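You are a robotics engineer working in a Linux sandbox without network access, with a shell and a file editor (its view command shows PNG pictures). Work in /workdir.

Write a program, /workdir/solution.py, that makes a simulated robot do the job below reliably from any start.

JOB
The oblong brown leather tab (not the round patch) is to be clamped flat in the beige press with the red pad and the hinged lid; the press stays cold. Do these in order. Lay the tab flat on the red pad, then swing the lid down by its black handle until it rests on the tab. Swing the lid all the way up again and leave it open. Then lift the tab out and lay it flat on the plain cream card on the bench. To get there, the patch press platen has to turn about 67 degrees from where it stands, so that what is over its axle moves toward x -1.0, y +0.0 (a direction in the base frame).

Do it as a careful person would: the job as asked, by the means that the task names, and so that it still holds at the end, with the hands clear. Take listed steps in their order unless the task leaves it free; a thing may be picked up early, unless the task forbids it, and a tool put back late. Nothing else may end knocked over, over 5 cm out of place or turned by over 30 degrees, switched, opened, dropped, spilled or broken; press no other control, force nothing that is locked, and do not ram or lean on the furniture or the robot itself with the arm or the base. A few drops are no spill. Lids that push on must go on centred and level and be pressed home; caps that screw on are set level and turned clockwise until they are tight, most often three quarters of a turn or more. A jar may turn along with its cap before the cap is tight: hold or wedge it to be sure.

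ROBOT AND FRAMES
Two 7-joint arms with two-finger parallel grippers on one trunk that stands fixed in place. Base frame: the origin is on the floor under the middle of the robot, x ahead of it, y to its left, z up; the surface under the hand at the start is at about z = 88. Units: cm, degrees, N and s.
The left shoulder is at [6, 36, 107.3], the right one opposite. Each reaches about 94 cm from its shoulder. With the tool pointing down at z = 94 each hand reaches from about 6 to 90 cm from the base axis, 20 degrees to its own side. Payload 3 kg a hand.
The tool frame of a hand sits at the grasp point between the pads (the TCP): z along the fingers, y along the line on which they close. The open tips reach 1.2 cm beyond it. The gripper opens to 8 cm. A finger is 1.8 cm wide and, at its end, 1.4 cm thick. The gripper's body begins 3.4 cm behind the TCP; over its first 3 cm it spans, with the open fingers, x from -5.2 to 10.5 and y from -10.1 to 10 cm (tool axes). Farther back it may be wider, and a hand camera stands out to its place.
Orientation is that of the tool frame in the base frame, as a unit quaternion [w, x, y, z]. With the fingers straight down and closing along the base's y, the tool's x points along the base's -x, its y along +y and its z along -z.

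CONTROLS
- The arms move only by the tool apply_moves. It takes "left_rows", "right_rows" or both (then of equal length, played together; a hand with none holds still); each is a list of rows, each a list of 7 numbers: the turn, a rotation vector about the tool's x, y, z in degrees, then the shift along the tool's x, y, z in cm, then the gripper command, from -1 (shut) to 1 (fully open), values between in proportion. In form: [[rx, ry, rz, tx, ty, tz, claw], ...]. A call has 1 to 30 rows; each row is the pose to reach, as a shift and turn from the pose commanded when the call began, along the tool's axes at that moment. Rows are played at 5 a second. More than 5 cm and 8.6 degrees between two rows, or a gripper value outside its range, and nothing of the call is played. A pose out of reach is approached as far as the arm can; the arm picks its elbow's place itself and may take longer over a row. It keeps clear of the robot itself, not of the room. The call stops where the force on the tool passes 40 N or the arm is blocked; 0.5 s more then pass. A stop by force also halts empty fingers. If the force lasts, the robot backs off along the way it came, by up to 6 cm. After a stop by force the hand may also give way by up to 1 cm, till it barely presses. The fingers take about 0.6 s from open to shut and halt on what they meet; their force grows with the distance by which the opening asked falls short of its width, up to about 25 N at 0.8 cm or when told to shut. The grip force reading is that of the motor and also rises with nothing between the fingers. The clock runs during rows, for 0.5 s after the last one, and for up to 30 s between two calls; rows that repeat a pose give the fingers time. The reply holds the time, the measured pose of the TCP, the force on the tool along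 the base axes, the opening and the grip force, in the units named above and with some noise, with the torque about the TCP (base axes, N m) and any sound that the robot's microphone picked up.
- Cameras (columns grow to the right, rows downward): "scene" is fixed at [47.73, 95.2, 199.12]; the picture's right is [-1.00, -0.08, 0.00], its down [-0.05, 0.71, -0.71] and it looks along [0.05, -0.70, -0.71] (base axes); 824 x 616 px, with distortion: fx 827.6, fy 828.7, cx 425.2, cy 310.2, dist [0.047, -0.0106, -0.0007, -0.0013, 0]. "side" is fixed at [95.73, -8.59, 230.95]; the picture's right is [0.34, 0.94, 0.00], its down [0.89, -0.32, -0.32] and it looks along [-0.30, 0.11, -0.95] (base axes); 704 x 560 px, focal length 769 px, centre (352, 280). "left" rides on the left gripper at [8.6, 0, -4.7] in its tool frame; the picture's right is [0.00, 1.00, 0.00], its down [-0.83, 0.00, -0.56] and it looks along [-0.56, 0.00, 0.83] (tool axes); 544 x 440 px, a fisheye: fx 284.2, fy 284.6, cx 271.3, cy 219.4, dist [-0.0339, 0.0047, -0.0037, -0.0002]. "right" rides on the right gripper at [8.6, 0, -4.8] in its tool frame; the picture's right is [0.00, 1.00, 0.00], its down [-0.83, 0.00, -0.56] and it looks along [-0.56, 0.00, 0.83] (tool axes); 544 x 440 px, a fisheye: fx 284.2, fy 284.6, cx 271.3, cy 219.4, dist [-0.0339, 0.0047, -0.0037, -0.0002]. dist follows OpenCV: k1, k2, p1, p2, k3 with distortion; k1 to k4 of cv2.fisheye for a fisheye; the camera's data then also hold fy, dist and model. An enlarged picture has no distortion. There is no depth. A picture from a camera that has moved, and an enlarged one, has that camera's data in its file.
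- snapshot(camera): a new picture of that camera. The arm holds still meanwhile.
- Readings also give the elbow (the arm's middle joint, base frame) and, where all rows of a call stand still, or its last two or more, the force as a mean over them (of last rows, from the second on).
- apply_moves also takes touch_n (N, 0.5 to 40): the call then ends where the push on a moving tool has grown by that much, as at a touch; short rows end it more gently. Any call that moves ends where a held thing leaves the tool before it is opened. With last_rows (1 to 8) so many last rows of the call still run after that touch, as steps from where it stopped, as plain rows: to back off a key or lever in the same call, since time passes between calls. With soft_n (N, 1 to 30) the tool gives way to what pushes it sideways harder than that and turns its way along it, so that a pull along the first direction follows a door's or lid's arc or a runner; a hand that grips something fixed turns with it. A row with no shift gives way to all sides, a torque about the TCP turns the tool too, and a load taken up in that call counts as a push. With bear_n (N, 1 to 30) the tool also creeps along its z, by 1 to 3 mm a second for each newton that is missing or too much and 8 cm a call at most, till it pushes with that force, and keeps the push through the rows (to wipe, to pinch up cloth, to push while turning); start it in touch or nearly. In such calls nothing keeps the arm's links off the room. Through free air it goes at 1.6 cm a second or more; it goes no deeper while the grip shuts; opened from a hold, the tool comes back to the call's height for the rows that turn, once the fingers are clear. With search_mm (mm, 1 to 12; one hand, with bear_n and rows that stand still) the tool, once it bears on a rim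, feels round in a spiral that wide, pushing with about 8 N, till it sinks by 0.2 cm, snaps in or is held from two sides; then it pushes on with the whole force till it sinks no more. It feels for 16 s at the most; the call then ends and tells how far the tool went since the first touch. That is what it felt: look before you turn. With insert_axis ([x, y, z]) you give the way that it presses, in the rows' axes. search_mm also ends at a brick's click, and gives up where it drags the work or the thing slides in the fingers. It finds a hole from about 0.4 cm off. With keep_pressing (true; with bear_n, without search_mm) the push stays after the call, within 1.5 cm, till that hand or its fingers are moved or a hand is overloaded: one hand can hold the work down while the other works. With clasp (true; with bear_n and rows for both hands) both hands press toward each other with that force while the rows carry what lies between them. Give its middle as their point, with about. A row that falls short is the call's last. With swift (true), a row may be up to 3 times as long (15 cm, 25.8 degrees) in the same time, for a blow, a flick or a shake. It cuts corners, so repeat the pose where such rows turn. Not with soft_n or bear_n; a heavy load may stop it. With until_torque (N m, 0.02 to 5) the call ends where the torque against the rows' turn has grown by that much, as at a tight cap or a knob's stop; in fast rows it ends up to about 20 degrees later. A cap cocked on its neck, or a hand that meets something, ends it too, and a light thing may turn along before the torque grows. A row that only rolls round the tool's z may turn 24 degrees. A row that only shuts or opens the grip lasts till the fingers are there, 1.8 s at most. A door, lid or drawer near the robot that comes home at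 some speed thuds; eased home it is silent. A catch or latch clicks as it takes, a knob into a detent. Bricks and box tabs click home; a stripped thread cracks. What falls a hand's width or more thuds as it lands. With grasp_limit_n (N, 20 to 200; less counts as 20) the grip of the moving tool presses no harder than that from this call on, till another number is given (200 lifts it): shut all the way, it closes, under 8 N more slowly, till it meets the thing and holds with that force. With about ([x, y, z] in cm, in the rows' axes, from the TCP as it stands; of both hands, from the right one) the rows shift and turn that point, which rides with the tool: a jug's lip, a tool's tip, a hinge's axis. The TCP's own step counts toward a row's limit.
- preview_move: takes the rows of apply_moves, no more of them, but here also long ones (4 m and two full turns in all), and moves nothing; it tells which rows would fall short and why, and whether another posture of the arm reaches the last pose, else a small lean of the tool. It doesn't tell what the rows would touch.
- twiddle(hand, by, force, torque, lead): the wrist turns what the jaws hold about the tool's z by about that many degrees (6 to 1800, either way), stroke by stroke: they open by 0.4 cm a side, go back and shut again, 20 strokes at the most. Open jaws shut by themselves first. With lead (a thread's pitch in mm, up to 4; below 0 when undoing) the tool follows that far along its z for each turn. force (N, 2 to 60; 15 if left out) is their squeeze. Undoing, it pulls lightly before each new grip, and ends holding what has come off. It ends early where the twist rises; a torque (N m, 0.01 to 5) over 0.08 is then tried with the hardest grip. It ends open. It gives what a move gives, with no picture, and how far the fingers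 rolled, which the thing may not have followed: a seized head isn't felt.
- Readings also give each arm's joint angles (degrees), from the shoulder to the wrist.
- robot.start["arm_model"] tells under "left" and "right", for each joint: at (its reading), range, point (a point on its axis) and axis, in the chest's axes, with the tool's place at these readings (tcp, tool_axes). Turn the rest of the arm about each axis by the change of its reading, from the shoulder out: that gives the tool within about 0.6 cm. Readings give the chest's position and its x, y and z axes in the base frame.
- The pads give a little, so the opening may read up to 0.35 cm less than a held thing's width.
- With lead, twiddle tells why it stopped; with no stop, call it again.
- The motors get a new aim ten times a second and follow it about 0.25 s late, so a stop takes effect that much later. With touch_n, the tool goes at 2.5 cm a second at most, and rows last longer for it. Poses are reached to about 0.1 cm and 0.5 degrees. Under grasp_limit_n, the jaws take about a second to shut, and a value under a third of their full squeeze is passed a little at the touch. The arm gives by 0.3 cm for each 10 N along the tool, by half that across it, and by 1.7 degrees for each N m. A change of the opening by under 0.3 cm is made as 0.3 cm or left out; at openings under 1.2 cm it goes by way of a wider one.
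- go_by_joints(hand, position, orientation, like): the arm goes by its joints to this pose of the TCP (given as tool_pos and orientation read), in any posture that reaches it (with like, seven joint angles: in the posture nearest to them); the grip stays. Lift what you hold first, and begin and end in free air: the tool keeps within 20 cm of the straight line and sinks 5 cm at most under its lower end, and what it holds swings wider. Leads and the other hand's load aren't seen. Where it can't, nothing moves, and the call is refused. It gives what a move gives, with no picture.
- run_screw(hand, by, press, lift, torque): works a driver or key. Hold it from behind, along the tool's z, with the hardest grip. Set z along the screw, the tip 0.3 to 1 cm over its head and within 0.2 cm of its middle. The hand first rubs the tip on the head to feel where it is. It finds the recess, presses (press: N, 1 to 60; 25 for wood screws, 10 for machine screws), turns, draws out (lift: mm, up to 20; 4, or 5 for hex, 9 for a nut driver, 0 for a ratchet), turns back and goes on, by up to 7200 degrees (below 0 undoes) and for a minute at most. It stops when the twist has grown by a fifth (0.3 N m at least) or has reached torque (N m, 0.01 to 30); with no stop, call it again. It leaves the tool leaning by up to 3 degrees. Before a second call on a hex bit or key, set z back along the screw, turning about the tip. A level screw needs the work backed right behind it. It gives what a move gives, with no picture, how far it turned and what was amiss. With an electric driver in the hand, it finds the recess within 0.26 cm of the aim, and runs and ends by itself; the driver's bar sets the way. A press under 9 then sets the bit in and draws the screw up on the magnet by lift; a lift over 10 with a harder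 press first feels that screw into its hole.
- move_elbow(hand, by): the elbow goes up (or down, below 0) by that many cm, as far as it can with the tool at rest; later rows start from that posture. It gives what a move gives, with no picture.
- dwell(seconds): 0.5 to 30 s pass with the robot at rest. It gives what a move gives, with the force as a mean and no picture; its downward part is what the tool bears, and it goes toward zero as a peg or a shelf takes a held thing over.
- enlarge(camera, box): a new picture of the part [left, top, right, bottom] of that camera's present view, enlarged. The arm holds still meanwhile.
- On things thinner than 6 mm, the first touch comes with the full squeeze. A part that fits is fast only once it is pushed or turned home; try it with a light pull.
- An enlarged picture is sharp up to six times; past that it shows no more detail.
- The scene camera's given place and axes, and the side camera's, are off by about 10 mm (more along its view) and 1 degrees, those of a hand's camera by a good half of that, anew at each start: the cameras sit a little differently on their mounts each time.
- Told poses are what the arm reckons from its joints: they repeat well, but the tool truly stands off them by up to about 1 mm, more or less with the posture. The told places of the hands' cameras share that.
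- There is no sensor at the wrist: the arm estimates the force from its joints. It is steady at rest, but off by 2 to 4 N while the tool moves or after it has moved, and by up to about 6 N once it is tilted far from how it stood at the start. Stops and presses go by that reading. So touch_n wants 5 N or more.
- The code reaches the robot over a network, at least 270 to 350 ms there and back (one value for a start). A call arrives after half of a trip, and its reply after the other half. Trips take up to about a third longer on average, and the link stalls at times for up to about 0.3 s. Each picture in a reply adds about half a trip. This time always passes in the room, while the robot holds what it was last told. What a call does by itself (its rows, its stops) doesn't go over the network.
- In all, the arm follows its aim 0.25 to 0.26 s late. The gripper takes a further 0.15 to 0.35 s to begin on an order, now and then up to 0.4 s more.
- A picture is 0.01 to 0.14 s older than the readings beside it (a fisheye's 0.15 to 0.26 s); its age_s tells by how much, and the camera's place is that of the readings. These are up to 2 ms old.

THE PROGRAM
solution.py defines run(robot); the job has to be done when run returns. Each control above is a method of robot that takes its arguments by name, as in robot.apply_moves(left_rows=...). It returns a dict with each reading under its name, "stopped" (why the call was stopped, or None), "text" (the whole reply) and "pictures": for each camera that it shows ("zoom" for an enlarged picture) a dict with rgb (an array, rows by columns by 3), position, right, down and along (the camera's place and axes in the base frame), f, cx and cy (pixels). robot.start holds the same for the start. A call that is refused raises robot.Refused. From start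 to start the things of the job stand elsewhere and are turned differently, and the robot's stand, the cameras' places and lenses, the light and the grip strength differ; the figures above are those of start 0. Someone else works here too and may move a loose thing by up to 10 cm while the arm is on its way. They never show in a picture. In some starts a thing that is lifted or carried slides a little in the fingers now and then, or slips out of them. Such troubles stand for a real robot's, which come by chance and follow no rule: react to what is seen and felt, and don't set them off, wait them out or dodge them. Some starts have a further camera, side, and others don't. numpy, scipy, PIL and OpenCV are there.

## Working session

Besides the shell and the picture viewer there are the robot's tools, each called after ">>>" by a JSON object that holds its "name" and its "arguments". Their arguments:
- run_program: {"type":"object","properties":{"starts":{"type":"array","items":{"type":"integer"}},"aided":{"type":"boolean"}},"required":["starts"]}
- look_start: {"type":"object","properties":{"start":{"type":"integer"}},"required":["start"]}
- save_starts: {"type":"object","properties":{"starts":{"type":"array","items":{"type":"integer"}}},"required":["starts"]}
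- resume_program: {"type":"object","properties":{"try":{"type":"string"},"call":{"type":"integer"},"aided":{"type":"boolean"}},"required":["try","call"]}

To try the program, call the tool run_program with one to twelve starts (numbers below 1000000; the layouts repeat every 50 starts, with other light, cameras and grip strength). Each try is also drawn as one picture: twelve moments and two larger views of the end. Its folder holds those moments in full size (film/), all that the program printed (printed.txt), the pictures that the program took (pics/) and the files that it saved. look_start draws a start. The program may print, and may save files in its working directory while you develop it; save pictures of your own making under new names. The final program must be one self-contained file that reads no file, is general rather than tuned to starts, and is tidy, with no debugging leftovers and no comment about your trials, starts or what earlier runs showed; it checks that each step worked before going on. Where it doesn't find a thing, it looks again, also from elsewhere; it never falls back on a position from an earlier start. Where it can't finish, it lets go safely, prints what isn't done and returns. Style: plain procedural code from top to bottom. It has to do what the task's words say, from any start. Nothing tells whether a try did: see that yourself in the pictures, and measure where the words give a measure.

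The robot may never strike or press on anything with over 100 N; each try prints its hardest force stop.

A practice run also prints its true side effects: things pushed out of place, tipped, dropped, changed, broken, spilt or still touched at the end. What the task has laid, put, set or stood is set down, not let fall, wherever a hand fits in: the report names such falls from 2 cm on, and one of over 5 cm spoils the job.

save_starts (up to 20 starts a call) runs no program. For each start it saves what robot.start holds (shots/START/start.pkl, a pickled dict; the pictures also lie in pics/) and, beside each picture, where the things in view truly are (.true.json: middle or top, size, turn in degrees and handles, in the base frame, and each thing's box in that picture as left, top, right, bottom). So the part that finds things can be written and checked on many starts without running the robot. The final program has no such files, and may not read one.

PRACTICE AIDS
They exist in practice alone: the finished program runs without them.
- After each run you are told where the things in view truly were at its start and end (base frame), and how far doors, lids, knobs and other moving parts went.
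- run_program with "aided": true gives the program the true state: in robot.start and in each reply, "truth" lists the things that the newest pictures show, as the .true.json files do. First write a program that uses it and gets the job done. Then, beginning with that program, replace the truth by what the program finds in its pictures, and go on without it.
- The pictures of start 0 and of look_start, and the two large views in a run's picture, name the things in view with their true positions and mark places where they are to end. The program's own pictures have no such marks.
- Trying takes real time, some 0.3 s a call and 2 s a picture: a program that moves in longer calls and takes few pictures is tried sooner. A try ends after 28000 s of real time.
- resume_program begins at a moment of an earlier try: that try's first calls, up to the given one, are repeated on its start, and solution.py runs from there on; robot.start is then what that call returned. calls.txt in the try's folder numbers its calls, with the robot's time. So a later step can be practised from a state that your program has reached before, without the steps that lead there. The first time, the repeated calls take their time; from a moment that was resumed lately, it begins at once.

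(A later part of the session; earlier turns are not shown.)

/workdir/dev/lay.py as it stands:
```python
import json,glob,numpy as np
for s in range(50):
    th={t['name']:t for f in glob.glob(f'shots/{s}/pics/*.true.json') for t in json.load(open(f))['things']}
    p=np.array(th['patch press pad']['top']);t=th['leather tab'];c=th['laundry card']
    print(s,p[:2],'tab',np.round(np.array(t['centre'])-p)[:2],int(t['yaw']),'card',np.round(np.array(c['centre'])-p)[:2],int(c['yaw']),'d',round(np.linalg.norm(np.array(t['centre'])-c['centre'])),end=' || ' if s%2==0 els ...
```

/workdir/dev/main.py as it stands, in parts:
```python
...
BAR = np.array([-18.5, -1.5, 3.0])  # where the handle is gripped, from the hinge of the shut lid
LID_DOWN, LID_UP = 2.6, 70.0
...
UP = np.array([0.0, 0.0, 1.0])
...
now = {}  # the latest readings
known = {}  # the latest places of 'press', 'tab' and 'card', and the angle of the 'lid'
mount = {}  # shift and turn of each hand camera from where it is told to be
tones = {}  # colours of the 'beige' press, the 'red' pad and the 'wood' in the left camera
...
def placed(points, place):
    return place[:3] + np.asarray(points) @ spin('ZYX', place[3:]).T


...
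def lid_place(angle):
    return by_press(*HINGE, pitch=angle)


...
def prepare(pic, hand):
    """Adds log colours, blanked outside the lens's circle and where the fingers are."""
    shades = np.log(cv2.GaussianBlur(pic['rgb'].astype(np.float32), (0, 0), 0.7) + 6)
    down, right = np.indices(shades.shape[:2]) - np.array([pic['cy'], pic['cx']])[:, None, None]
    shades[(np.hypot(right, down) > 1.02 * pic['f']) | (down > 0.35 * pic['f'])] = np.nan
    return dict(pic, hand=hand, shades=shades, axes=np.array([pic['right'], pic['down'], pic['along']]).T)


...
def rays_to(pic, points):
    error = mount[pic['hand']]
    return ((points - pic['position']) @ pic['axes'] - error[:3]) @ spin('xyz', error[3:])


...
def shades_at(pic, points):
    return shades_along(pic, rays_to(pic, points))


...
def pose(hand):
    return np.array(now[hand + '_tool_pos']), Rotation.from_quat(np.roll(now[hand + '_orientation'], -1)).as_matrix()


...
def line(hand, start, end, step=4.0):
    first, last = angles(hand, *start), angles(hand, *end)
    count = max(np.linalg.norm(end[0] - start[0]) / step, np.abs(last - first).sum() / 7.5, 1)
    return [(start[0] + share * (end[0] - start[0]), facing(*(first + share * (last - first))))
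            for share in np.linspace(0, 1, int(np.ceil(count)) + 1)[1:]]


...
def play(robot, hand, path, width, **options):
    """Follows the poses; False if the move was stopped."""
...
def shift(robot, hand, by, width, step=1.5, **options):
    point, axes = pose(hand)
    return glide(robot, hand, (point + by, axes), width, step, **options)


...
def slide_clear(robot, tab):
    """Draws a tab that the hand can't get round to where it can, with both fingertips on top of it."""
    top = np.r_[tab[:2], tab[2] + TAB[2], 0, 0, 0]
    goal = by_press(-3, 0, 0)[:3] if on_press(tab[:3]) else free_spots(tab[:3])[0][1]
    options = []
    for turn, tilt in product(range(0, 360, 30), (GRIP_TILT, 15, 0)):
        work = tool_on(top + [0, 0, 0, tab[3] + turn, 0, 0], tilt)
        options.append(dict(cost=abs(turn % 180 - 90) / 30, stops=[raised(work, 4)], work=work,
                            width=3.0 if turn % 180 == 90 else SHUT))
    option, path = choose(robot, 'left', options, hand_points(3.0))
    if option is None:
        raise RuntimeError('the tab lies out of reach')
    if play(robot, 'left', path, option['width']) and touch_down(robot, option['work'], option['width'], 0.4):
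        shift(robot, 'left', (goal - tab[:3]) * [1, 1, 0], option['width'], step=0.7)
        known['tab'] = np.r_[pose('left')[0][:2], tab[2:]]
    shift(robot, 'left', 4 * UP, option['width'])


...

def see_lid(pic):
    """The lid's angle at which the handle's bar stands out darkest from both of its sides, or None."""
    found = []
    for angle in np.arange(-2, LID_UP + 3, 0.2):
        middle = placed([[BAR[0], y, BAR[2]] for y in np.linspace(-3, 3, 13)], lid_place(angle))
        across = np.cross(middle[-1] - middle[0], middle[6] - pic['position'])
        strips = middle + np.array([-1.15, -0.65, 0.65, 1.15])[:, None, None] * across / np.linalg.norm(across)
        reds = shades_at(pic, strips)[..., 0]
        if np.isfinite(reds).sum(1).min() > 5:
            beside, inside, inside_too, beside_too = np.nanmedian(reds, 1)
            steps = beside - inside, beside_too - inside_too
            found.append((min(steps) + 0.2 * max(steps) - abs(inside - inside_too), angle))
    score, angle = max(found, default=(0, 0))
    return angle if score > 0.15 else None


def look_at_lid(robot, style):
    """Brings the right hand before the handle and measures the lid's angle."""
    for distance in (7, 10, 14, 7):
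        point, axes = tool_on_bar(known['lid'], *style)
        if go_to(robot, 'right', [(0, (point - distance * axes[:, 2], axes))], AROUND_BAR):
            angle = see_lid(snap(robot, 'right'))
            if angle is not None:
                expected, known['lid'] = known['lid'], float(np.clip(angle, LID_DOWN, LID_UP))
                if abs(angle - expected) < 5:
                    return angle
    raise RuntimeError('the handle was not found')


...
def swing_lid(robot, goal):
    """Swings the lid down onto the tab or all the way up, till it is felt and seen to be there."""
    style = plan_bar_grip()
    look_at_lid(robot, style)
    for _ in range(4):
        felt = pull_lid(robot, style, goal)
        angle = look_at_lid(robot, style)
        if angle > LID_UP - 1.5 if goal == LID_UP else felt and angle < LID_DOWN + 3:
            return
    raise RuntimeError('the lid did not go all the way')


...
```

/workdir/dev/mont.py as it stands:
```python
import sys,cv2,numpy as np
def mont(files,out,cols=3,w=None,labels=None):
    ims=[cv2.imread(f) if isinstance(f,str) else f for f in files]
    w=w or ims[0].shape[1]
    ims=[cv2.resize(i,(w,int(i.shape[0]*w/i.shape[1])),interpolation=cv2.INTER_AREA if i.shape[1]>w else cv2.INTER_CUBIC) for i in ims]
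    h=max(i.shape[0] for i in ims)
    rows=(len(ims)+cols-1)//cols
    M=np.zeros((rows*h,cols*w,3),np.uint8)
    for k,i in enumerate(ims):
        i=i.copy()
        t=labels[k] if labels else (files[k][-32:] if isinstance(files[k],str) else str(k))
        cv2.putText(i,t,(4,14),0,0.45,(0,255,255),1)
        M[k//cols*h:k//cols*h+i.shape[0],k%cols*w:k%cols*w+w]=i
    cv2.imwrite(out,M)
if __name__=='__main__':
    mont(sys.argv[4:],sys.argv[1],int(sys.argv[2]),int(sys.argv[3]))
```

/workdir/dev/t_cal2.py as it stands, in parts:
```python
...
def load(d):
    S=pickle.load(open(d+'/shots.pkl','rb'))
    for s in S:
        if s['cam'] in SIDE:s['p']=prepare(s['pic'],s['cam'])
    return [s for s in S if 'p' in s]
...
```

```bash
cd /workdir && cat > dev/t_lid.py <<'E'
import sys,pickle,glob
sys.path.insert(0,'dev')
import numpy as np, cv2
import main as M
from main import *
from mont import mont
np.set_printoptions(precision=2,suppress=True,linewidth=200)
def shots(pat='runs/01[2-9]_*'):
    out=[]
    for d in sorted(glob.glob(pat)):
        try:S=pickle.load(open(d+'/shots.pkl','rb'))
        except Exception: continue
        for i,s in enumerate(S):
            if s['tag']=='look_at_lid':
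                t=[t for t in s['truth'] if t['name']=='patch press platen']
                if t: s['true']=t[0]['now'];s['id']=d[5:]+f':{i}';out.append(s)
    return out
def use(s):
    known.clear();known.update(s['known']);mount.update(s['mount']);tones.update(s['tones'])
    return prepare(s['pic'],s['cam'])
def proj(pic,P):
    rays=rays_to(pic,np.asarray(P));x,y,z=rays.T;r=np.hypot(x,y)+1e-9;a=np.arctan2(r,z)
    sc=a*np.polyval([*pic['dist'][::-1],1],a**2)/r
    return np.c_[pic['f']*x*sc+pic['cx'],pic['fy']*y*sc+pic['cy']]
if __name__=='__main__':
    L=shots();ims=[];lab=[]
    for s in L:
        if not any(k in s['id'] for k in sys.argv[1:]):continue
        p=use(s);im=cv2.resize(s['pic']['rgb'][...,::-1].copy(),None,fx=2,fy=2)
        for a,c in((s['true'],(0,255,0)),(55.6,(0,0,255))):
            for u,v in proj(p,placed([[BAR[0],y,BAR[2]] for y in np.linspace(-3,3,7)],lid_place(a))):cv2.circle(im,(int(2*u),int(2*v)),2,c,-1)
        ims.append(im);lab.append(s['id']+f" {s['true']} {see_lid(p)}")
    mont(ims,'pics/m.png',3,600,lab)
E
python3 dev/t_lid.py start17 start12:19 start12:21 start3:18
```

```text
(no output)
```

View /workdir/pics/m.png

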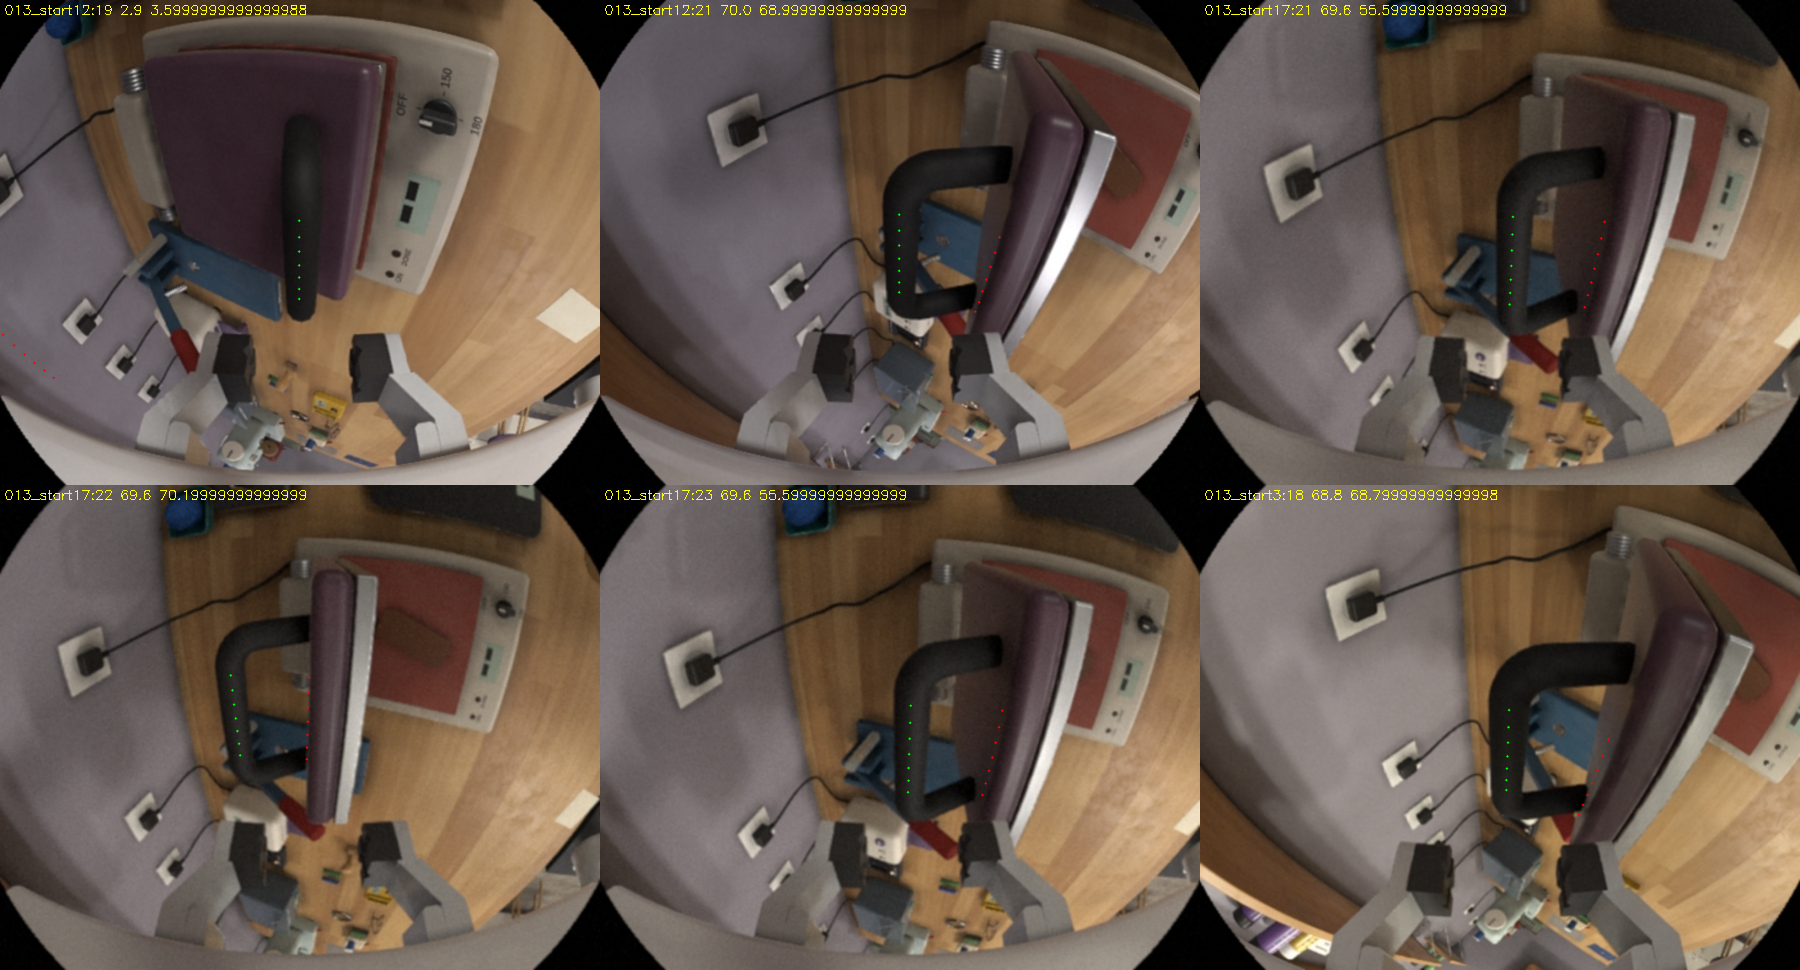

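```bash
cd /workdir && cat > dev/t_lid2.py <<'E'
from t_lid import *
A=np.arange(-3,74,0.1)
def curves(pic):
    out=[]
    for angle in A:
        lid=lid_place(angle)
        middle=placed([[BAR[0],y,BAR[2]] for y in np.linspace(-3,3,13)],lid)
        across=np.cross(middle[-1]-middle[0],middle[6]-pic['position']);across/=np.linalg.norm(across)
        s=shades_at(pic,middle+np.array([-1.05,-0.75,0,0.75,1.05])[:,None,None]*across)
        b=s.max(-1)
        st=np.nanmean(np.clip([b[0]-b[1],b[4]-b[3]],-.5,.5),1)
        v=np.nanmean(np.clip(np.linalg.norm([s[0]-s[1],s[4]-s[3]],axis=-1),0,.7),1)
        posts=shades_at(pic,placed([[[-17.3,y,w] for w in np.linspace(-.8,1.5,5)] for y in(-5,5)],lid)).max(-1)
        out.append([st.min(),st.max(),v.min(),v.max(),np.nanmean(b[1:4]),np.nanmean(posts),np.nanmean(np.linalg.norm(s[1]-s[3],axis=-1))])
    return np.array(out)
if __name__=='__main__':
    import warnings;warnings.simplefilter('ignore')
    for s in shots():
        c=curves(use(s));t=s['true']
        res=[]
        for sc in(c[:,0]+c[:,1],c[:,0]+.5*c[:,1]-.5*(c[:,4]+c[:,5]),c[:,0]+c[:,1]+c[:,2]+c[:,3]-c[:,4]-c[:,5]):
            sc=np.nan_to_num(sc,nan=-99);k=sc.argmax();far=np.abs(A-t)>3
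            res.append(f"{A[k]-t:5.1f} {sc[k]:5.2f} m{sc[~far].max()-sc[far].max():5.2f}")
        k=np.abs(A-t).argmin()
        print(s['id'].ljust(15),t,'|'.join(res),c[k])
E
cd dev && python3 -c "
import os;os.chdir('..');import sys;sys.path.insert(0,'dev');exec(open('dev/t_lid2.py').read())"
```

```text
012_start0:17   69.6   0.9  0.86 m 0.38|  0.8 -2.94 m 0.72|  0.8 -4.92 m 1.98 [0.04 0.5  0.37 0.69 3.68 3.55 1.25]
012_start0:18   2.8   1.0  0.92 m 0.32|  0.9 -2.71 m 0.79|  0.9 -4.55 m 1.65 [0.14 0.5  0.23 0.69 3.46 3.37 1.43]
012_start0:19   2.8   0.9  0.89 m 0.19|  0.9 -2.90 m 0.75|  0.9 -4.96 m 1.60 [0.15 0.49 0.21 0.67 3.63 3.54 1.28]
012_start0:20   68.9   1.0  0.80 m 0.30|  0.7 -2.99 m 0.65|  0.7 -4.92 m 1.80 [0.03 0.47 0.46 0.65 3.64 3.56 1.23]
013_start12:18  69.6   0.0  0.93 m 0.29| -0.2 -2.74 m 0.76| -0.1 -4.62 m 1.74 [0.44 0.48 0.62 0.68 3.47 3.42 0.39]
013_start12:19  2.9  -0.3  0.88 m 0.35| -0.3 -2.85 m 0.64| -0.3 -4.86 m 1.75 [0.36 0.46 0.49 0.67 3.49 3.51 0.66]
013_start12:20  2.9  -0.4  0.89 m 0.38| -0.4 -2.85 m 0.59| -0.4 -4.88 m 1.81 [0.38 0.44 0.5  0.62 3.51 3.53 0.51]
013_start12:21  70.0  -0.2  0.92 m 0.36| -0.3 -2.77 m 0.78| -0.2 -4.68 m 1.83 [0.38 0.5  0.6  0.7  3.5  3.5  0.47]
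013_start16:31  69.6   0.0  0.92 m 0.39|  0.0 -2.55 m 0.80|  0.0 -4.12 m 2.04 [0.42 0.5  0.7  0.7  3.22 3.23 0.66]
013_start16:32  2.8   0.5  0.97 m 0.38|  0.3 -2.87 m 0.84|  0.3 -4.87 m 2.10 [0.44 0.5  0.61 0.7  3.62 3.58 0.82]
013_start16:33  2.8   0.2  0.99 m 0.41|  0.2 -2.74 m 0.91|  0.2 -4.58 m 1.98 [0.48 0.5  0.67 0.7  3.5  3.46 0.73]
013_start16:34  70.0   0.0  0.92 m 0.40|  0.1 -2.54 m 0.82|  0.1 -4.10 m 2.08 [0.42 0.5  0.69 0.7  3.25 3.2  0.65]
013_start17:21  69.6  -0.3  0.90 m 0.38| -0.2 -2.84 m 0.52| -0.3 -4.80 m 1.14 [0.34 0.47 0.52 0.69 3.64 3.41 0.81]
013_start17:22  69.6   0.0  0.80 m 0.27| -0.1 -3.00 m 0.60|  0.0 -5.00 m 1.62 [0.3  0.5  0.61 0.7  3.66 3.44 0.5 ]
013_start17:23  69.6  -0.2  0.90 m 0.37| -0.2 -2.91 m 0.54| -0.2 -4.94 m 1.13 [0.38 0.49 0.55 0.7  3.68 3.48 0.92]
013_start29:15  69.6   0.3  0.97 m 0.38|  0.3 -2.89 m 0.71|  0.3 -4.90 m 1.89 [0.39 0.47 0.55 0.67 3.85 3.49 0.97]
013_start29:16  2.5   0.7  0.82 m 0.27|  0.8 -3.04 m 0.65|  0.8 -5.28 m 1.63 [0.14 0.5  0.19 0.69 3.65 3.65 0.85]
013_start29:17  2.5   0.7  0.81 m 0.34|  0.7 -2.95 m 0.60|  0.7 -5.11 m 1.57 [0.15 0.5  0.2  0.7  3.53 3.53 1.04]
013_start29:18  69.8   0.3  0.99 m 0.41|  0.4 -2.86 m 0.74|  0.4 -4.83 m 2.01 [0.31 0.48 0.43 0.7  3.86 3.47 1.15]
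013_start3:15   69.6   0.2  0.93 m 0.44|  0.1 -2.79 m 0.78|  0.0 -4.61 m 2.13 [0.42 0.5  0.7  0.7  3.62 3.3  0.12]
013_start3:16   2.9   0.2  0.87 m 0.15|  0.1 -2.90 m 0.71|  0.1 -4.97 m 1.77 [0.36 0.5  0.49 0.7  3.58 3.45 0.57]
013_start3:17   2.9   0.3  0.85 m 0.35|  0.2 -2.96 m 0.63|  0.2 -5.10 m 1.70 [0.33 0.5  0.44 0.7  3.6  3.5  0.79]
013_start3:18   68.8   0.1  0.88 m 0.37|  0.0 -2.76 m 0.80|  0.0 -4.51 m 2.08 [0.38 0.5  0.68 0.7  3.56 3.2  0.22]
013_start46:18  69.6  -0.2  0.84 m 0.32| -0.5 -3.26 m 0.37| -0.5 -5.53 m 0.98 [0.34 0.37 0.53 0.56 3.93 3.99 1.06]
013_start46:19  2.9  -0.7  0.92 m 0.59| -0.7 -3.27 m 0.79| -0.7 -5.69 m 2.21 [0.36 0.4  0.48 0.61 4.06 3.96 0.44]
013_start46:20  2.9  -0.4  0.92 m 0.60| -0.5 -3.23 m 0.81| -0.5 -5.60 m 2.18 [0.38 0.43 0.52 0.63 3.99 3.91 0.42]
013_start46:21  70.0   0.0  0.86 m 0.34| -0.4 -3.29 m 0.38| -0.4 -5.60 m 0.97 [0.37 0.49 0.6  0.68 3.93 4.   0.7 ]
```

```bash
cd /workdir && python3 - <<'E'
s=open('dev/main.py').read()
a=s.index('def see_lid(pic):');b=s.index('def look_at_lid')
s=s[:a]+'''def see_lid(pic):
    """The lid's angle at which the handle is darkest and its bar stands out from both sides, or None."""
    found = []
    for angle in np.arange(-2, LID_UP + 3, 0.1):
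        lid = lid_place(angle)
        middle = placed([[BAR[0], y, BAR[2]] for y in np.linspace(-3, 3, 13)], lid)
        across = np.cross(middle[-1] - middle[0], middle[6] - pic['position'])
        strips = middle + np.array([-1.05, 1.05, -0.75, 0.75])[:, None, None] * across / np.linalg.norm(across)
        posts = placed([[[-17.3, y, z] for z in np.linspace(-0.8, 1.5, 13)] for y in (-5, 5)], lid)
        bright = shades_at(pic, np.vstack([strips, posts])).max(-1)
        if np.isfinite(bright[:4]).all(0).sum() > 5:
            steps = np.nanmean(np.clip(bright[:2] - bright[2:4], -0.5, 0.5), 1)
            found.append((steps.sum() + steps.min() - 1.5 * np.nanmean(bright[2:]), steps.min(), angle))
    _, contrast, angle = max(found, default=(0, 0, 0))
    return angle if contrast > 0.15 else None


'''+s[b:]
s=s.replace("if angle > LID_UP - 1.5 if goal","if angle > LID_UP - 2 if goal")
open('dev/main.py','w').write(s)
E
cat > dev/t_lid3.py <<'E'
from t_lid import *
import time
for s in shots(*sys.argv[1:]):
    p=use(s);t0=time.time();a=see_lid(p);print(s['id'],s['true'],None if a is None else round(a-s['true'],1),round(time.time()-t0,2),end=' | ')
E
PYTHONPATH=dev python3 dev/t_lid3.py; echo; grep -n -E 'slide_clear|pick_up|put_down|lay_tab' runs/013_start16/log.txt; cat dev/lg.sh
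```

```text
69:slide_clear  -> None (0.1s)
70:pick_up  -> None (0.2s)
93:slide_clear  -> None (0.1s)
94:pick_up  -> None (0.2s)
117:slide_clear  -> None (0.1s)
118:pick_up  -> None (0.2s)
141:slide_clear  -> None (0.1s)
142:pick_up  -> None (0.2s)
165:slide_clear  -> None (0.1s)
166:pick_up  -> None (0.2s)
189:slide_clear  -> None (0.1s)
190:pick_up  -> None (0.2s)
213:slide_clear  -> None (0.1s)
214:pick_up  -> None (0.2s)
237:slide_clear  -> None (0.1s)
238:pick_up  -> None (0.2s)
262:pick_up  -> (27, 1.2) (0.1s)
271:put_down pad -> True (0.1s)
285:lay_tab pad -> None (11.8s)
365:pick_up  -> (27, 0) (0.1s)
379:put_down card -> True (0.2s)
403:lay_tab card -> None (3.0s)
#!/bin/bash
# lg.sh run from-pattern count
grep -v '^search' runs/$1/log.txt | sed 's/ | tab/|/; s/ card \[.*//; s/ommanded pose now lies on the row.s line/STOP/; s/e held thing left the tool; the commande/LOST/' | grep -m1 -A$3 -E "$2" | cut -c1-${4:-175}Traceback (most recent call last):
  File "/workdir/dev/t_lid3.py", line 1, in <module>
    from t_lid import *
  File "/workdir/dev/t_lid.py", line 3, in <module>
    import numpy as np, cv2
ModuleNotFoundError: No module named 'cv2'
```

```bash
cd /workdir && python3 dev/t_lid3.py; echo; sed -n 40,118p runs/013_start16/log.txt | grep -v '^search' | sed 's/ | tab/|/; s/ card \[.*//; s/ommanded pose now lies on the row.s line/STOP/' | cut -c1-190; python3 dev/lay.py
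```

```text
012_start0:17 69.6 0.8 0.16 | 012_start0:18 2.8 0.8 0.13 | 012_start0:19 2.8 0.8 0.13 | 012_start0:20 68.9 0.7 0.15 | 013_start12:18 69.6 -0.2 0.16 | 013_start12:19 2.9 -0.3 0.13 | 013_start12:20 2.9 -0.4 0.14 | 013_start12:21 70.0 -0.3 0.16 | 013_start16:31 69.6 0.0 0.16 | 013_start16:32 2.8 0.3 0.13 | 013_start16:33 2.8 0.2 0.13 | 013_start16:34 70.0 0.1 0.16 | 013_start17:21 69.6 -0.3 0.16 | 013_start17:22 69.6 -0.1 0.16 | 013_start17:23 69.6 -0.2 0.16 | 013_start29:15 69.6 0.3 0.15 | 013_start29:16 2.5 0.7 0.13 | 013_start29:17 2.5 0.7 0.14 | 013_start29:18 69.8 0.4 0.15 | 013_start3:15 69.6 0.0 0.16 | 013_start3:16 2.9 0.0 0.13 | 013_start3:17 2.9 0.1 0.14 | 013_start3:18 68.8 0.0 0.16 | 013_start46:18 69.6 -0.5 0.16 | 013_start46:19 2.9 -0.7 0.13 | 013_start46:20 2.9 -0.6 0.14 | 013_start46:21 70.0 -0.4 0.16 | 
fit  -> (array([1., 1.]), array([ 44.24,  19.66,  88.23, 135.06,   0.  ,   0.  ])) (0.0s)
look_closely card -> [ 44.24  19.66  88.23 135.06   0.     0.  ] (0.6s)
locate card -> [ 44.24  19.66  88.23 135.06   0.     0.  ] (1.1s)
choose  -> (array([ 57.9,  -0.5, 104.4]), array([-79.,  -2.,   0.]), '', 11) (0.2s)
   #46 t62.5 l n11  [57.94, -0.39, 104.39] e0.09 F [1.8, 2.5, 0.0] w 8.02 q [31, 17, 5, 100, -3, 65, -42] | [57.3, 1.0, 88.2] y-109.0 t0 lid 69.6
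   #48 snap 10
choose  -> (array([ 56. ,   0.8, 104.4]), array([-169.,   -2.,    0.]), '', 13) (0.1s)
   #50 t68.0 l n13  [56.02, 0.85, 104.46] e0.07 F [1.6, 1.1, -0.5] w 8.02 q [22, 12, 15, 108, -5, 59, -131] | [57.3, 1.0, 88.2] y-109.0 t0 lid 69.6
   #52 snap 11
fit  -> (array([1., 1.]), array([57.33,  0.93, 88.25, 70.88,  0.42, -0.87])) (0.0s)
fit  -> (array([1., 1.]), array([57.36,  0.95, 88.43, 70.85, -0.  , -0.  ])) (0.0s)
look_closely tab -> [57.36  0.95 88.43 70.85 -0.   -0.  ] (0.8s)
locate tab -> [57.36  0.95 88.43 70.85 -0.   -0.  ] (2.2s)
choose  -> None (0.1s)
choose  -> (array([57.4,  1. , 90.1]), array([-19.,  27.,   0.]), '', 24) (0.1s)
   #54 t75.9 l n23  [57.2, 0.94, 94.54] e0.11 F [-0.3, 1.2, 1.2] w 3.04 q [50, 15, -15, 129, -4, 10, 14] | [57.3, 1.0, 88.2] y-109.0 t0 lid 69.6
   #55 t76.9 l n1  [57.41, 0.96, 94.08] e0.05 F [1.5, 1.6, 0.5] w 3.04 q [56, 17, -22, 129, -9, 10, 26] | [57.3, 1.0, 88.2] y-109.0 t0 lid 69.6
   #56 t78.3 l n3  [57.36, 0.99, 90.95] e0.05 F [2.4, 1.2, 0.2] w 3.04 q [55, 21, -20, 129, -8, 5, 25] | [57.3, 1.0, 88.2] y-109.0 t0 lid 69.6
   #58 t83.0 l n12 T [57.3, 0.94, 90.04] e0.26 F [1.4, 1.8, 2.4] w 3.04 q [54, 22, -20, 129, -7, 4, 25] STOP| [57.3, 1.0, 88.2] y-109.0 t0 lid 69.6
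touch_down dz -0.05 -> True (0.0s)
   #59 t85.5 l n9  [51.11, 1.05, 90.03] e0.07 F [2.6, 0.6, 0.1] w 3.04 q [70, 17, -33, 139, -13, 1, 34] | [56.9, 1.1, 88.2] y-109.0 t0 lid 69.6
   #60 t86.9 l n3  [51.13, 1.09, 94.05] e0.05 F [0.8, 1.6, -0.2] w 3.04 q [75, 11, -38, 139, -17, 7, 36] | [56.9, 1.1, 88.2] y-109.0 t0 lid 69.6
slide_clear  -> None (0.1s)
pick_up  -> None (0.2s)
choose  -> (array([ 51.3,  -0.6, 104.3]), array([-83.,  -2.,   0.]), '', 13) (0.1s)
   #62 t90.8 l n13  [51.34, -0.72, 104.22] e0.16 F [1.4, 0.8, -1.6] w 8.02 q [55, 9, -17, 112, 1, 61, -44] | [56.9, 1.1, 88.2] y-109.0 t0 lid 69.6
   #64 snap 12
choose  -> (array([ 49.5,   0.8, 104.3]), array([-173.,   -2.,    0.]), '', 13) (0.1s)
   #66 t96.4 l n13  [49.47, 0.88, 104.32] e0.08 F [1.0, 0.4, -0.2] w 8.02 q [50, 3, -10, 120, -1, 56, -133] | [56.9, 1.1, 88.2] y-109.0 t0 lid 69.6
   #68 snap 13
fit  -> (array([1., 1.]), array([57.  ,  1.03, 88.4 , 71.14,  0.14,  3.79])) (0.0s)
fit  -> (array([1., 1.]), array([57.  ,  1.04, 88.43, 71.12, -0.  ,  0.  ])) (0.0s)
look_closely tab -> [57.    1.04 88.43 71.12 -0.    0.  ] (0.8s)
locate tab -> [57.    1.04 88.43 71.12 -0.    0.  ] (0.8s)
choose  -> None (0.1s)
choose  -> (array([57. ,  1. , 90.1]), array([-19.,  27.,   0.]), '', 25) (0.1s)
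   #70 t104.3 l n23  [56.35, 1.04, 94.85] e0.07 F [1.5, 0.7, 2.1] w 3.04 q [66, 16, -30, 130, 21, 13, -11] | [56.9, 1.1, 88.2] y-109.0 t0 lid 69.6
   #71 t105.5 l n2  [57.01, 1.07, 94.02] e0.07 F [1.1, 1.3, 0.9] w 3.04 q [77, 20, -40, 130, 16, 9, 8] | [56.9, 1.1, 88.2] y-109.0 t0 lid 69.6
   #72 t106.9 l n3  [57.0, 1.07, 90.96] e0.04 F [0.8, 2.0, 1.2] w 3.04 q [71, 24, -34, 129, 19, 7, 5] | [56.9, 1.1, 88.2] y-109.0 t0 lid 69.6
   #74 t111.7 l n12 T [57.04, 0.98, 90.02] e0.24 F [2.3, 0.7, 1.8] w 3.04 q [69, 25, -31, 129, 20, 4, 4] STOP| [57.0, 1.1, 88.2] y-109.0 t0 lid 69.6
touch_down dz -0.07 -> True (0.0s)
   #75 t114.3 l n9  [51.13, 1.09, 90.04] e0.05 F [3.9, 1.4, 0.7] w 3.04 q [83, 20, -40, 139, 18, 1, 10] | [56.9, 1.1, 88.2] y-109.0 t0 lid 69.6
   #76 t115.7 l n3  [51.15, 1.0, 93.99] e0.10 F [1.2, 3.0, 0.2] w 3.04 q [96, 16, -54, 139, 12, 7, 14] | [56.9, 1.1, 88.2] y-109.0 t0 lid 69.6
slide_clear  -> None (0.1s)
pick_up  -> None (0.2s)
choose  -> (array([ 51.3,  -0.5, 104.3]), array([-83.,  -2.,   0.]), '', 13) (0.1s)
   #78 t119.6 l n13  [51.31, -0.41, 104.32] e0.13 F [2.2, -0.5, -0.4] w 7.98 q [76, 10, -39, 112, 6, 61, -48] | [56.9, 1.1, 88.2] y-109.0 t0 lid 69.6
   #80 snap 14
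choose  -> (array([ 49.5,   0.9, 104.3]), array([-173.,   -2.,    0.]), '', 13) (0.1s)
   #82 t125.1 l n13  [49.47, 0.93, 104.27] e0.07 F [1.9, 0.1, -0.3] w 7.98 q [69, 3, -30, 120, 0, 56, -134] | [56.9, 1.1, 88.2] y-109.0 t0 lid 69.6
   #84 snap 15
fit  -> (array([1., 1.]), array([56.96,  1.06, 88.38, 71.05,  0.08,  2.83])) (0.0s)
fit  -> (array([1., 1.]), array([56.95,  1.06, 88.43, 71.02, -0.  ,  0.  ])) (0.0s)
look_closely tab -> [56.95  1.06 88.43 71.02 -0.    0.  ] (0.8s)
locate tab -> [56.95  1.06 88.43 71.02 -0.    0.  ] (0.8s)
choose  -> None (0.1s)
choose  -> (array([56.9,  1.1, 90.1]), array([-19.,  27.,  -0.]), '', 25) (0.1s)
   #86 t133.0 l n23  [56.38, 1.08, 94.82] e0.09 F [2.2, 1.9, -0.5] w 3.0 q [85, 21, -47, 128, 39, 17, -24] | [56.9, 1.1, 88.2] y-109.0 t0 lid 69.6
   #87 t134.4 l n2  [56.97, 1.02, 94.18] e0.11 F [0.8, 1.7, 0.2] w 3.0 q [90, 26, -52, 128, 40, 13, -10] | [56.9, 1.1, 88.2] y-109.0 t0 lid 69.6
   #88 t135.8 l n3  [56.92, 1.09, 90.92] e0.08 F [2.6, 2.2, 0.2] w 3.0 q [84, 28, -44, 127, 44, 10, -14] | [56.9, 1.1, 88.2] y-109.0 t0 lid 69.6
   #90 t140.2 l n12 T [56.87, 1.05, 90.05] e0.28 F [1.8, 1.7, 1.9] w 3.0 q [82, 29, -42, 127, 45, 9, -14] STOP| [56.9, 1.1, 88.2] y-109.0 t0 lid 69.6
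touch_down dz -0.04 -> True (0.0s)
   #91 t142.8 l n9  [51.1, 1.12, 90.02] e0.08 F [1.1, 1.6, 1.8] w 3.0 q [92, 24, -47, 136, 43, 5, -9] | [56.8, 1.1, 88.2] y-109.0 t0 lid 69.6
   #92 t144.2 l n3  [51.09, 1.12, 94.05] e0.03 F [1.2, 1.4, -1.4] w 3.0 q [105, 22, -62, 137, 36, 10, -4] | [56.8, 1.1, 88.2] y-109.0 t0 lid 69.6
slide_clear  -> None (0.1s)
pick_up  -> None (0.2s)
0 [82.  -2.9] tab [-38.   5.] 35 card [-37.  28.] 60 d 24 || 1 [77.  -2.9] tab [-30.  24.] -71 card [-29.   3.] -94 d 21
2 [77.  -7.9] tab [-31.  18.] -125 card [-21.  39.] 163 d 24 || 3 [82.  -2.9] tab [-37.  22.] -76 card [-26.  10.] 6 d 16
4 [ 77.  -17.9] tab [-22.  13.] -63 card [-33.  35.] 147 d 25 || 5 [77.  -7.9] tab [-33.   3.] -71 card [-26.  37.] -101 d 34
6 [77.  -7.8] tab [-26.  -2.] -92 card [-24.  28.] 80 d 30 || 7 [77.  -7.9] tab [-34.  10.] 148 card [-30.  46.] -23 d 37
8 [77.   2.1] tab [-25.   4.] -142 card [-21.  45.] 73 d 41 || 9 [77.  -2.8] tab [-29.   6.] 46 card [-18.  31.] -142 d 27
10 [77.  -7.9] tab [-34.  14.] -172 card [-30.  26.] -100 d 13 || 11 [ 77.  -12.9] tab [-32.   6.] 131 card [-26.  23.] -164 d 18
12 [82.  -7.9] tab [-23.  12.] 63 card [-34.  11.] -12 d 11 || 13 [77.  -7.9] tab [-33.   8.] -44 card [-28.  50.] -160 d 42
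14 [82.  -2.8] tab [-32.  18.] -37 card [-22.  47.] -135 d 31 || 15 [77.  -7.9] tab [-24.  21.] -178 card [-25.  28.] -157 d 7
16 [77.  -7.8] tab [-20.   9.] -109 card [-33.  28.] -45 d 23 || 17 [ 77.  -12.9] tab [-28.  15.] 167 card [-41.  24.] 78 d 16
18 [77.  -7.9] tab [-37.   7.] 17 card [-34.  35.] 11 d 28 || 19 [ 77.  -12.8] tab [-32.   4.] -77 card [-32.  25.] 135 d 21
20 [ 77.  -12.9] tab [-37.  30.] -178 card [-23.  35.] -111 d 15 || 21 [77.  -7.9] tab [-23.  17.] -169 card [-35.   7.] -73 d 16
22 [77.  -7.9] tab [-23.  28.] -135 card [-38.  19.] 31 d 18 || 23 [77.  -2.8] tab [-32.   3.] -142 card [-25.  41.] -86 d 38
24 [77.  -7.9] tab [-32.  16.] -18 card [-32.  32.] 145 d 16 || 25 [77.  -7.9] tab [-41.  24.] 82 card [-35.  12.] 42 d 13
26 [77.  -2.9] tab [-32.  25.] 128 card [-33.  41.] 6 d 16 || 27 [82.  -7.9] tab [-40.  19.] -168 card [-33.  34.] -48 d 16
28 [ 77.  -17.9] tab [-34.  21.] 170 card [-30.  37.] -46 d 17 || 29 [ 82.  -12.9] tab [-38.  12.] -160 card [-23.  32.] 178 d 24
30 [82.  -2.9] tab [-40.  21.] -90 card [-26.  31.] -19 d 17 || 31 [77.  -7.9] tab [-26.  11.] 177 card [-27.  23.] 62 d 12
32 [ 77.  -12.8] tab [-30.  -2.] -122 card [-20.  38.] -32 d 41 || 33 [77.  -7.9] tab [-19.  28.] 43 card [-32.  16.] 103 d 18
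34 [77.  -2.9] tab [-37.  12.] 41 card [-21.  34.] 111 d 26 || 35 [77.  -7.9] tab [-26.   4.] -54 card [-18.  48.] 93 d 45
36 [82.  -7.9] tab [-31.   5.] -118 card [-33.  24.] 29 d 19 || 37 [77.  -2.9] tab [-35.  22.] 173 card [-21.  47.] -70 d 29
38 [77.  -7.9] tab [-23.  16.] -57 card [-30.  47.] 146 d 32 || 39 [77.  -7.9] tab [-23.  19.] -1 card [-23.  41.] 98 d 22
40 [77.  -7.8] tab [-34.  13.] 151 card [-34.  38.] 150 d 26 || 41 [82.  -7.9] tab [-35.   8.] -72 card [-17.  24.] -179 d 24
42 [77.  -7.9] tab [-36.  17.] 99 card [-19.  40.] -12 d 28 || 43 [77.  -7.9] tab [-25.  14.] -34 card [-25.  27.] -93 d 14
44 [77.   2.1] tab [-32.  29.] 21 card [-20.  17.] -179 d 17 || 45 [ 77.  -17.9] tab [-28.  16.] -146 card [-24.  36.] 51 d 21
46 [77.  -2.9] tab [-39.  23.] -87 card [-23.  43.] -68 d 26 || 47 [77.  -7.8] tab [-25.  13.] -41 card [-38.  33.] -36 d 24
48 [ 77.  -12.9] tab [-34.  19.] 163 card [-35.  40.] 114 d 21 || 49 [ 77.  -17.9] tab [-29.  14.] 178 card [-20.  35.] -65 d 22
```

```bash
cd /workdir && cat > dev/x_drag.py <<'E'


def run(robot):
    now.update(robot.start)
    def tab(o): 
        tr=o['truth'];tr=tr['things'] if isinstance(tr,dict) else tr
        return [(t['centre'],t['yaw']) for t in tr if t['name']=='leather tab']
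    print(tab(robot.snapshot(camera='scene')), now['left_tool_pos'])
    down=(-UP@pose('left')[1]).tolist()
    for by in ([0,0,0],[-3,0,0],[-3,0,0]):
        p,a=pose('left')
        path=line('left',(p,a),(p+by,a),0.7) if any(by) else [(p,a)]*5
        play(robot,'left',path,3.0,bear_n=8,insert_axis=down)
        print(now['t'],now['left_tool_pos'],now['left_force'],now['stopped'],now['text'][:200])
        print(tab(robot.snapshot(camera='scene')))
    shift(robot,'left',4*UP,3.0)
E
cat dev/main.py dev/x_drag.py > solution.py; sed -n 55,60p runs/013_start16/calls.txt | cut -c1-150
```

```text
55 76.9 s apply_moves
56 78.3 s apply_moves
57 79.5 s dwell
58 83.0 s apply_moves
59 85.5 s apply_moves
60 86.9 s apply_moves
```

>>> {"name": "resume_program", "arguments": {"try": "013_start16", "call": 58, "aided": true}}

```text
start 16: the program ran to its end; ended at 92 s after 8 calls; force stops 0; side effects: key fob was dragged, not carried; picture: runs/014_start16/film.png
truly, at the start (base frame, cm): leather tab middle [57.3, 1.0, 88.2], turned -109.0 degrees; patch press pad top [77.0, -7.8, 93.2], turned -90.0 degrees; patch press platen middle [81.9, -7.8, 107.8], turned to 69.6 degrees (shut 0.0, open 70.0); laundry card middle [44.2, 19.7, 88.0], turned -45.0 degrees
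truly, at the end (base frame, cm): leather tab middle [51.6, 1.0, 88.2], turned -110.0 degrees; patch press pad top [77.0, -7.8, 93.2], turned -90.0 degrees; patch press platen middle [81.9, -7.8, 107.8], turned to 69.6 degrees (shut 0.0, open 70.0); laundry card middle [44.2, 19.7, 88.0], turned -45.0 degrees; patch press heat dial middle [65.5, -13.8, 93.6], turned to 0.0 degrees (shut 0.0, open 180.0); iron-on patch middle [50.0, -25.0, 88.1], turned 90.0 degrees; patch press middle [77.0, -7.8, 92.5], turned -90.0 degrees; kitchen scale middle [71.7, -32.0, 88.9], turned -90.0 degrees; kitchen scale tare button middle [63.1, -37.5, 89.9], slid to -0.0 (shut 0.0, open 0.2); eyelet press lever middle [90.5, 17.0, 100.5], turned to -0.0 degrees (shut 0.0, open 28.0)
truly, parts that move: patch press platen turns from 0 (shut) to 70 (open) degrees: 69.6 at the start, 69.6 to 69.6 on the way, 69.6 at the end; patch press heat dial turns from 0 (shut) to 180 (open) degrees: 0 at the start, 0 to 0 on the way, 0 at the end; kitchen scale tare button slides from 0 (shut) to 2 (open) mm: -0 at the start, -0 to -0 on the way, -0 at the end; eyelet press lever turns from 0 (shut) to 28 (open) degrees: -0 at the start, -0 to -0 on the way, -0 at the end
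[([57.3, 1.0, 88.2], -109.0)] [57.3, 0.94, 90.03]
85.2 [57.35, 0.9, 90.05] [2.1, 1.4, 6.3] None t: 85.2
left_tool_pos: [57.35, 0.9, 90.05]
left_orientation: [0.231, 0.162, 0.959, -0.04]
left_force: [2.1, 1.4, 6.3]
left_mean force: [0.78, 2.21, 7.26]
left_ft_torque: [-0.02, 0.22, -0.24]
left_grip
[([57.4, 0.9, 88.2], -110.0)]
87.4 [54.46, 0.91, 90.0] [5.8, 2.1, 7.9] None t: 87.4
left_tool_pos: [54.46, 0.91, 90.0]
left_orientation: [0.233, 0.162, 0.958, -0.04]
left_force: [5.8, 2.1, 7.9]
left_ft_torque: [-0.04, 0.36, -0.4]
left_grip_width: 3.04
left_gripper_force: 0.4

[([54.6, 1.0, 88.2], -109.0)]
89.7 [51.52, 0.87, 90.01] [4.2, 1.3, 7.2] None t: 89.7
left_tool_pos: [51.52, 0.87, 90.01]
left_orientation: [0.233, 0.163, 0.958, -0.04]
left_force: [4.2, 1.3, 7.2]
left_ft_torque: [-0.14, 0.11, -0.17]
left_grip_width: 3.04
left_gripper_force: 0.
[([51.7, 0.9, 88.2], -109.0)]
```

```bash
cd /workdir && python3 - <<'E'
s=open('dev/main.py').read()
old="""        shift(robot, 'left', (goal - tab[:3]) * [1, 1, 0], option['width'], step=0.7)
"""
new="""        push = dict(bear_n=8, insert_axis=(-UP @ pose('left')[1]).tolist())
        play(robot, 'left', [pose('left')] * 5, option['width'], **push)
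        shift(robot, 'left', (goal - tab[:3]) * [1, 1, 0], option['width'], step=0.7, **push)
"""
assert old in s
s=s.replace(old,new)
open('dev/main.py','w').write(s)
E
cat dev/main.py dev/harness.py > solution.py; grep -v '^search' runs/013_start16/log.txt | sed -n '/slide_clear/,$p' | grep -E 'locate tab|pick_up' | cut -c1-120 | head -24
```

```text
pick_up  -> None (0.2s)
locate tab -> [57.    1.04 88.43 71.12 -0.    0.  ] (0.8s)
pick_up  -> None (0.2s)
locate tab -> [56.95  1.06 88.43 71.02 -0.    0.  ] (0.8s)
pick_up  -> None (0.2s)
locate tab -> [56.85  1.08 88.43 70.93 -0.    0.  ] (0.8s)
pick_up  -> None (0.2s)
locate tab -> [56.6   0.99 88.43 71.12 -0.    0.  ] (0.7s)
pick_up  -> None (0.2s)
locate tab -> [56.53  1.   88.43 70.92 -0.    0.  ] (0.8s)
pick_up  -> None (0.2s)
locate tab -> [56.4   1.02 88.43 71.22 -0.    0.  ] (0.8s)
pick_up  -> None (0.2s)
locate tab -> [56.25  1.02 88.43 71.04 -0.    0.  ] (0.8s)
pick_up  -> None (0.2s)
locate tab -> [51.35  1.08 88.43 70.47 -0.   -0.  ] (0.8s)
pick_up  -> (27, 1.2) (0.1s)
locate tab -> [ 75.53  -7.73  93.63 160.47  -0.    -0.  ] (0.6s)
locate tab -> [ 75.57  -7.78  93.63 160.2   -0.    -0.  ] (0.6s)
pick_up  -> (27, 0) (0.1s)
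locate tab -> [ 44.17  19.64  88.43 135.12  -0.    -0.  ] (0.8s)
```

>>> {"name": "run_program", "arguments": {"starts": [16,17,15], "aided": true}}

```text
start 16: the program ran to its end; ended at 294 s after 187 calls; force stops 0; side effects: none; picture: runs/015_start16/film.png
truly, at the start (base frame, cm): leather tab middle [57.3, 1.0, 88.2], turned -109.0 degrees; patch press pad top [77.0, -7.8, 93.2], turned -90.0 degrees; patch press platen middle [81.9, -7.8, 107.8], turned to 69.6 degrees (shut 0.0, open 70.0); laundry card middle [44.2, 19.7, 88.0], turned -45.0 degrees
truly, at the end (base frame, cm): leather tab middle [44.2, 19.8, 88.3], turned -45.0 degrees; patch press pad top [77.1, -7.8, 93.2], turned -90.0 degrees; patch press platen middle [82.1, -7.8, 107.8], turned to 69.9 degrees (shut 0.0, open 70.0); laundry card middle [44.2, 19.7, 88.0], turned -45.0 degrees
truly, parts that move: patch press platen turns from 0 (shut) to 70 (open) degrees: 69.6 at the start, 2.5 to 70 on the way, 69.9 at the end; patch press heat dial turns from 0 (shut) to 180 (open) degrees: 0 at the start, 0 to 0 on the way, 0 at the end; kitchen scale tare button slides from 0 (shut) to 2 (open) mm: -0 at the start, -0 to -0 on the way, -0 at the end; eyelet press lever turns from 0 (shut) to 28 (open) degrees: -0 at the start, -0 to -0 on the way, -0 at the end; yarn winder turning plate turns from 0 (shut) to 360 (open) degrees: -0 at the start, -0 to -0 on the way, -0 at the end; label printer print button slides from 0 (shut) to 3 (open) mm: -0 at the start, -0 to -0 on the way, -0 at the end; yarn winder crank turns from 0 (shut) to 360 (open) degrees: -0 at the start, -0 to -0 on the way, -0 at the end
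The tab was clamped and lies on the card; the press is open.
t 293.8 picks 3 pulls 2 slides 1

start 17: the program ran to its end; ended at 588 s after 388 calls; force stops 0; side effects: eyelet was pushed out of place; picture: runs/015_start17/film.png
truly, at the start (base frame, cm): leather tab middle [49.3, 2.3, 88.2], turned 167.0 degrees; patch press pad top [77.0, -12.9, 93.2], turned -90.0 degrees; patch press platen middle [81.9, -12.9, 107.8], turned to 69.6 degrees (shut 0.0, open 70.0); laundry card middle [36.2, 11.0, 88.0], turned 78.0 degrees
truly, at the end (base frame, cm): leather tab middle [36.1, 11.0, 88.3], turned 77.0 degrees; patch press pad top [77.0, -12.9, 93.2], turned -90.0 degrees; patch press platen middle [82.0, -12.9, 107.8], turned to 69.9 degrees (shut 0.0, open 70.0); laundry card middle [36.2, 11.0, 88.0], turned 78.0 degrees
truly, parts that move: patch press platen turns from 0 (shut) to 70 (open) degrees: 69.6 at the start, 2.4 to 70 on the way, 69.9 at the end; patch press heat dial turns from 0 (shut) to 180 (open) degrees: 0 at the start, 0 to 0 on the way, 0 at the end; kitchen scale tare button slides from 0 (shut) to 2 (open) mm: -0 at the start, -0 to -0 on the way, -0 at the end; eyelet press lever turns from 0 (shut) to 28 (open) degrees: -0 at the start, -0 to 20.8 on the way, -0 at the end; yarn winder turning plate turns from 0 (shut) to 360 (open) degrees: -0 at the start, -0 to -0 on the way, -0 at the end; label printer print button slides from 0 (shut) to 3 (open) mm: -0 at the start, -0 to -0 on the way, -0 at the end; yarn winder crank turns from 0 (shut) to 360 (open) degrees: -0 at the start, -0 to -0 on the way, -0 at the end; battery tester test button slides from 0 (shut) to 3 (open) mm: -0 at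 the start, -0 to -0 on the way, -0 at the end
The tab was clamped and lies on the card; the press is open.
t 588.1 picks 6 pulls 2 slides 0

start 15: the program ran to its end; ended at 273 s after 173 calls; force stops 0; side effects: none; picture: runs/015_start15/film.png
truly, at the start (base frame, cm): leather tab middle [52.8, 12.7, 88.2], turned -178.0 degrees; patch press pad top [77.0, -7.9, 93.2], turned -90.0 degrees; patch press platen middle [81.9, -7.9, 107.8], turned to 69.6 degrees (shut 0.0, open 70.0); laundry card middle [52.2, 20.0, 88.0], turned -157.0 degrees
truly, at the end (base frame, cm): leather tab middle [52.3, 20.2, 88.3], turned 23.0 degrees; patch press pad top [77.0, -7.9, 93.2], turned -90.0 degrees; patch press platen middle [82.0, -7.9, 107.8], turned to 69.9 degrees (shut 0.0, open 70.0); laundry card middle [52.2, 20.0, 88.0], turned -157.0 degrees
truly, parts that move: patch press platen turns from 0 (shut) to 70 (open) degrees: 69.6 at the start, 2.5 to 70 on the way, 69.9 at the end; patch press heat dial turns from 0 (shut) to 180 (open) degrees: 0 at the start, 0 to 0 on the way, 0 at the end; kitchen scale tare button slides from 0 (shut) to 2 (open) mm: -0 at the start, -0 to -0 on the way, -0 at the end; eyelet press lever turns from 0 (shut) to 28 (open) degrees: -0 at the start, -0 to -0 on the way, -0 at the end; battery tester test button slides from 0 (shut) to 3 (open) mm: -0 at the start, -0 to -0 on the way, -0 at the end; yarn winder turning plate turns from 0 (shut) to 360 (open) degrees: -0 at the start, -0 to -0 on the way, -0 at the end; yarn winder crank turns from 0 (shut) to 360 (open) degrees: -0 at the start, -0 to -0 on the way, -0 at the end; label printer print button slides from 0 (shut) to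 3 (open) mm: -0 at the start, -0 to -0 on the way, -0 at the end
The tab was clamped and lies on the card; the press is open.
t 273.1 picks 2 pulls 2 slides 0
```

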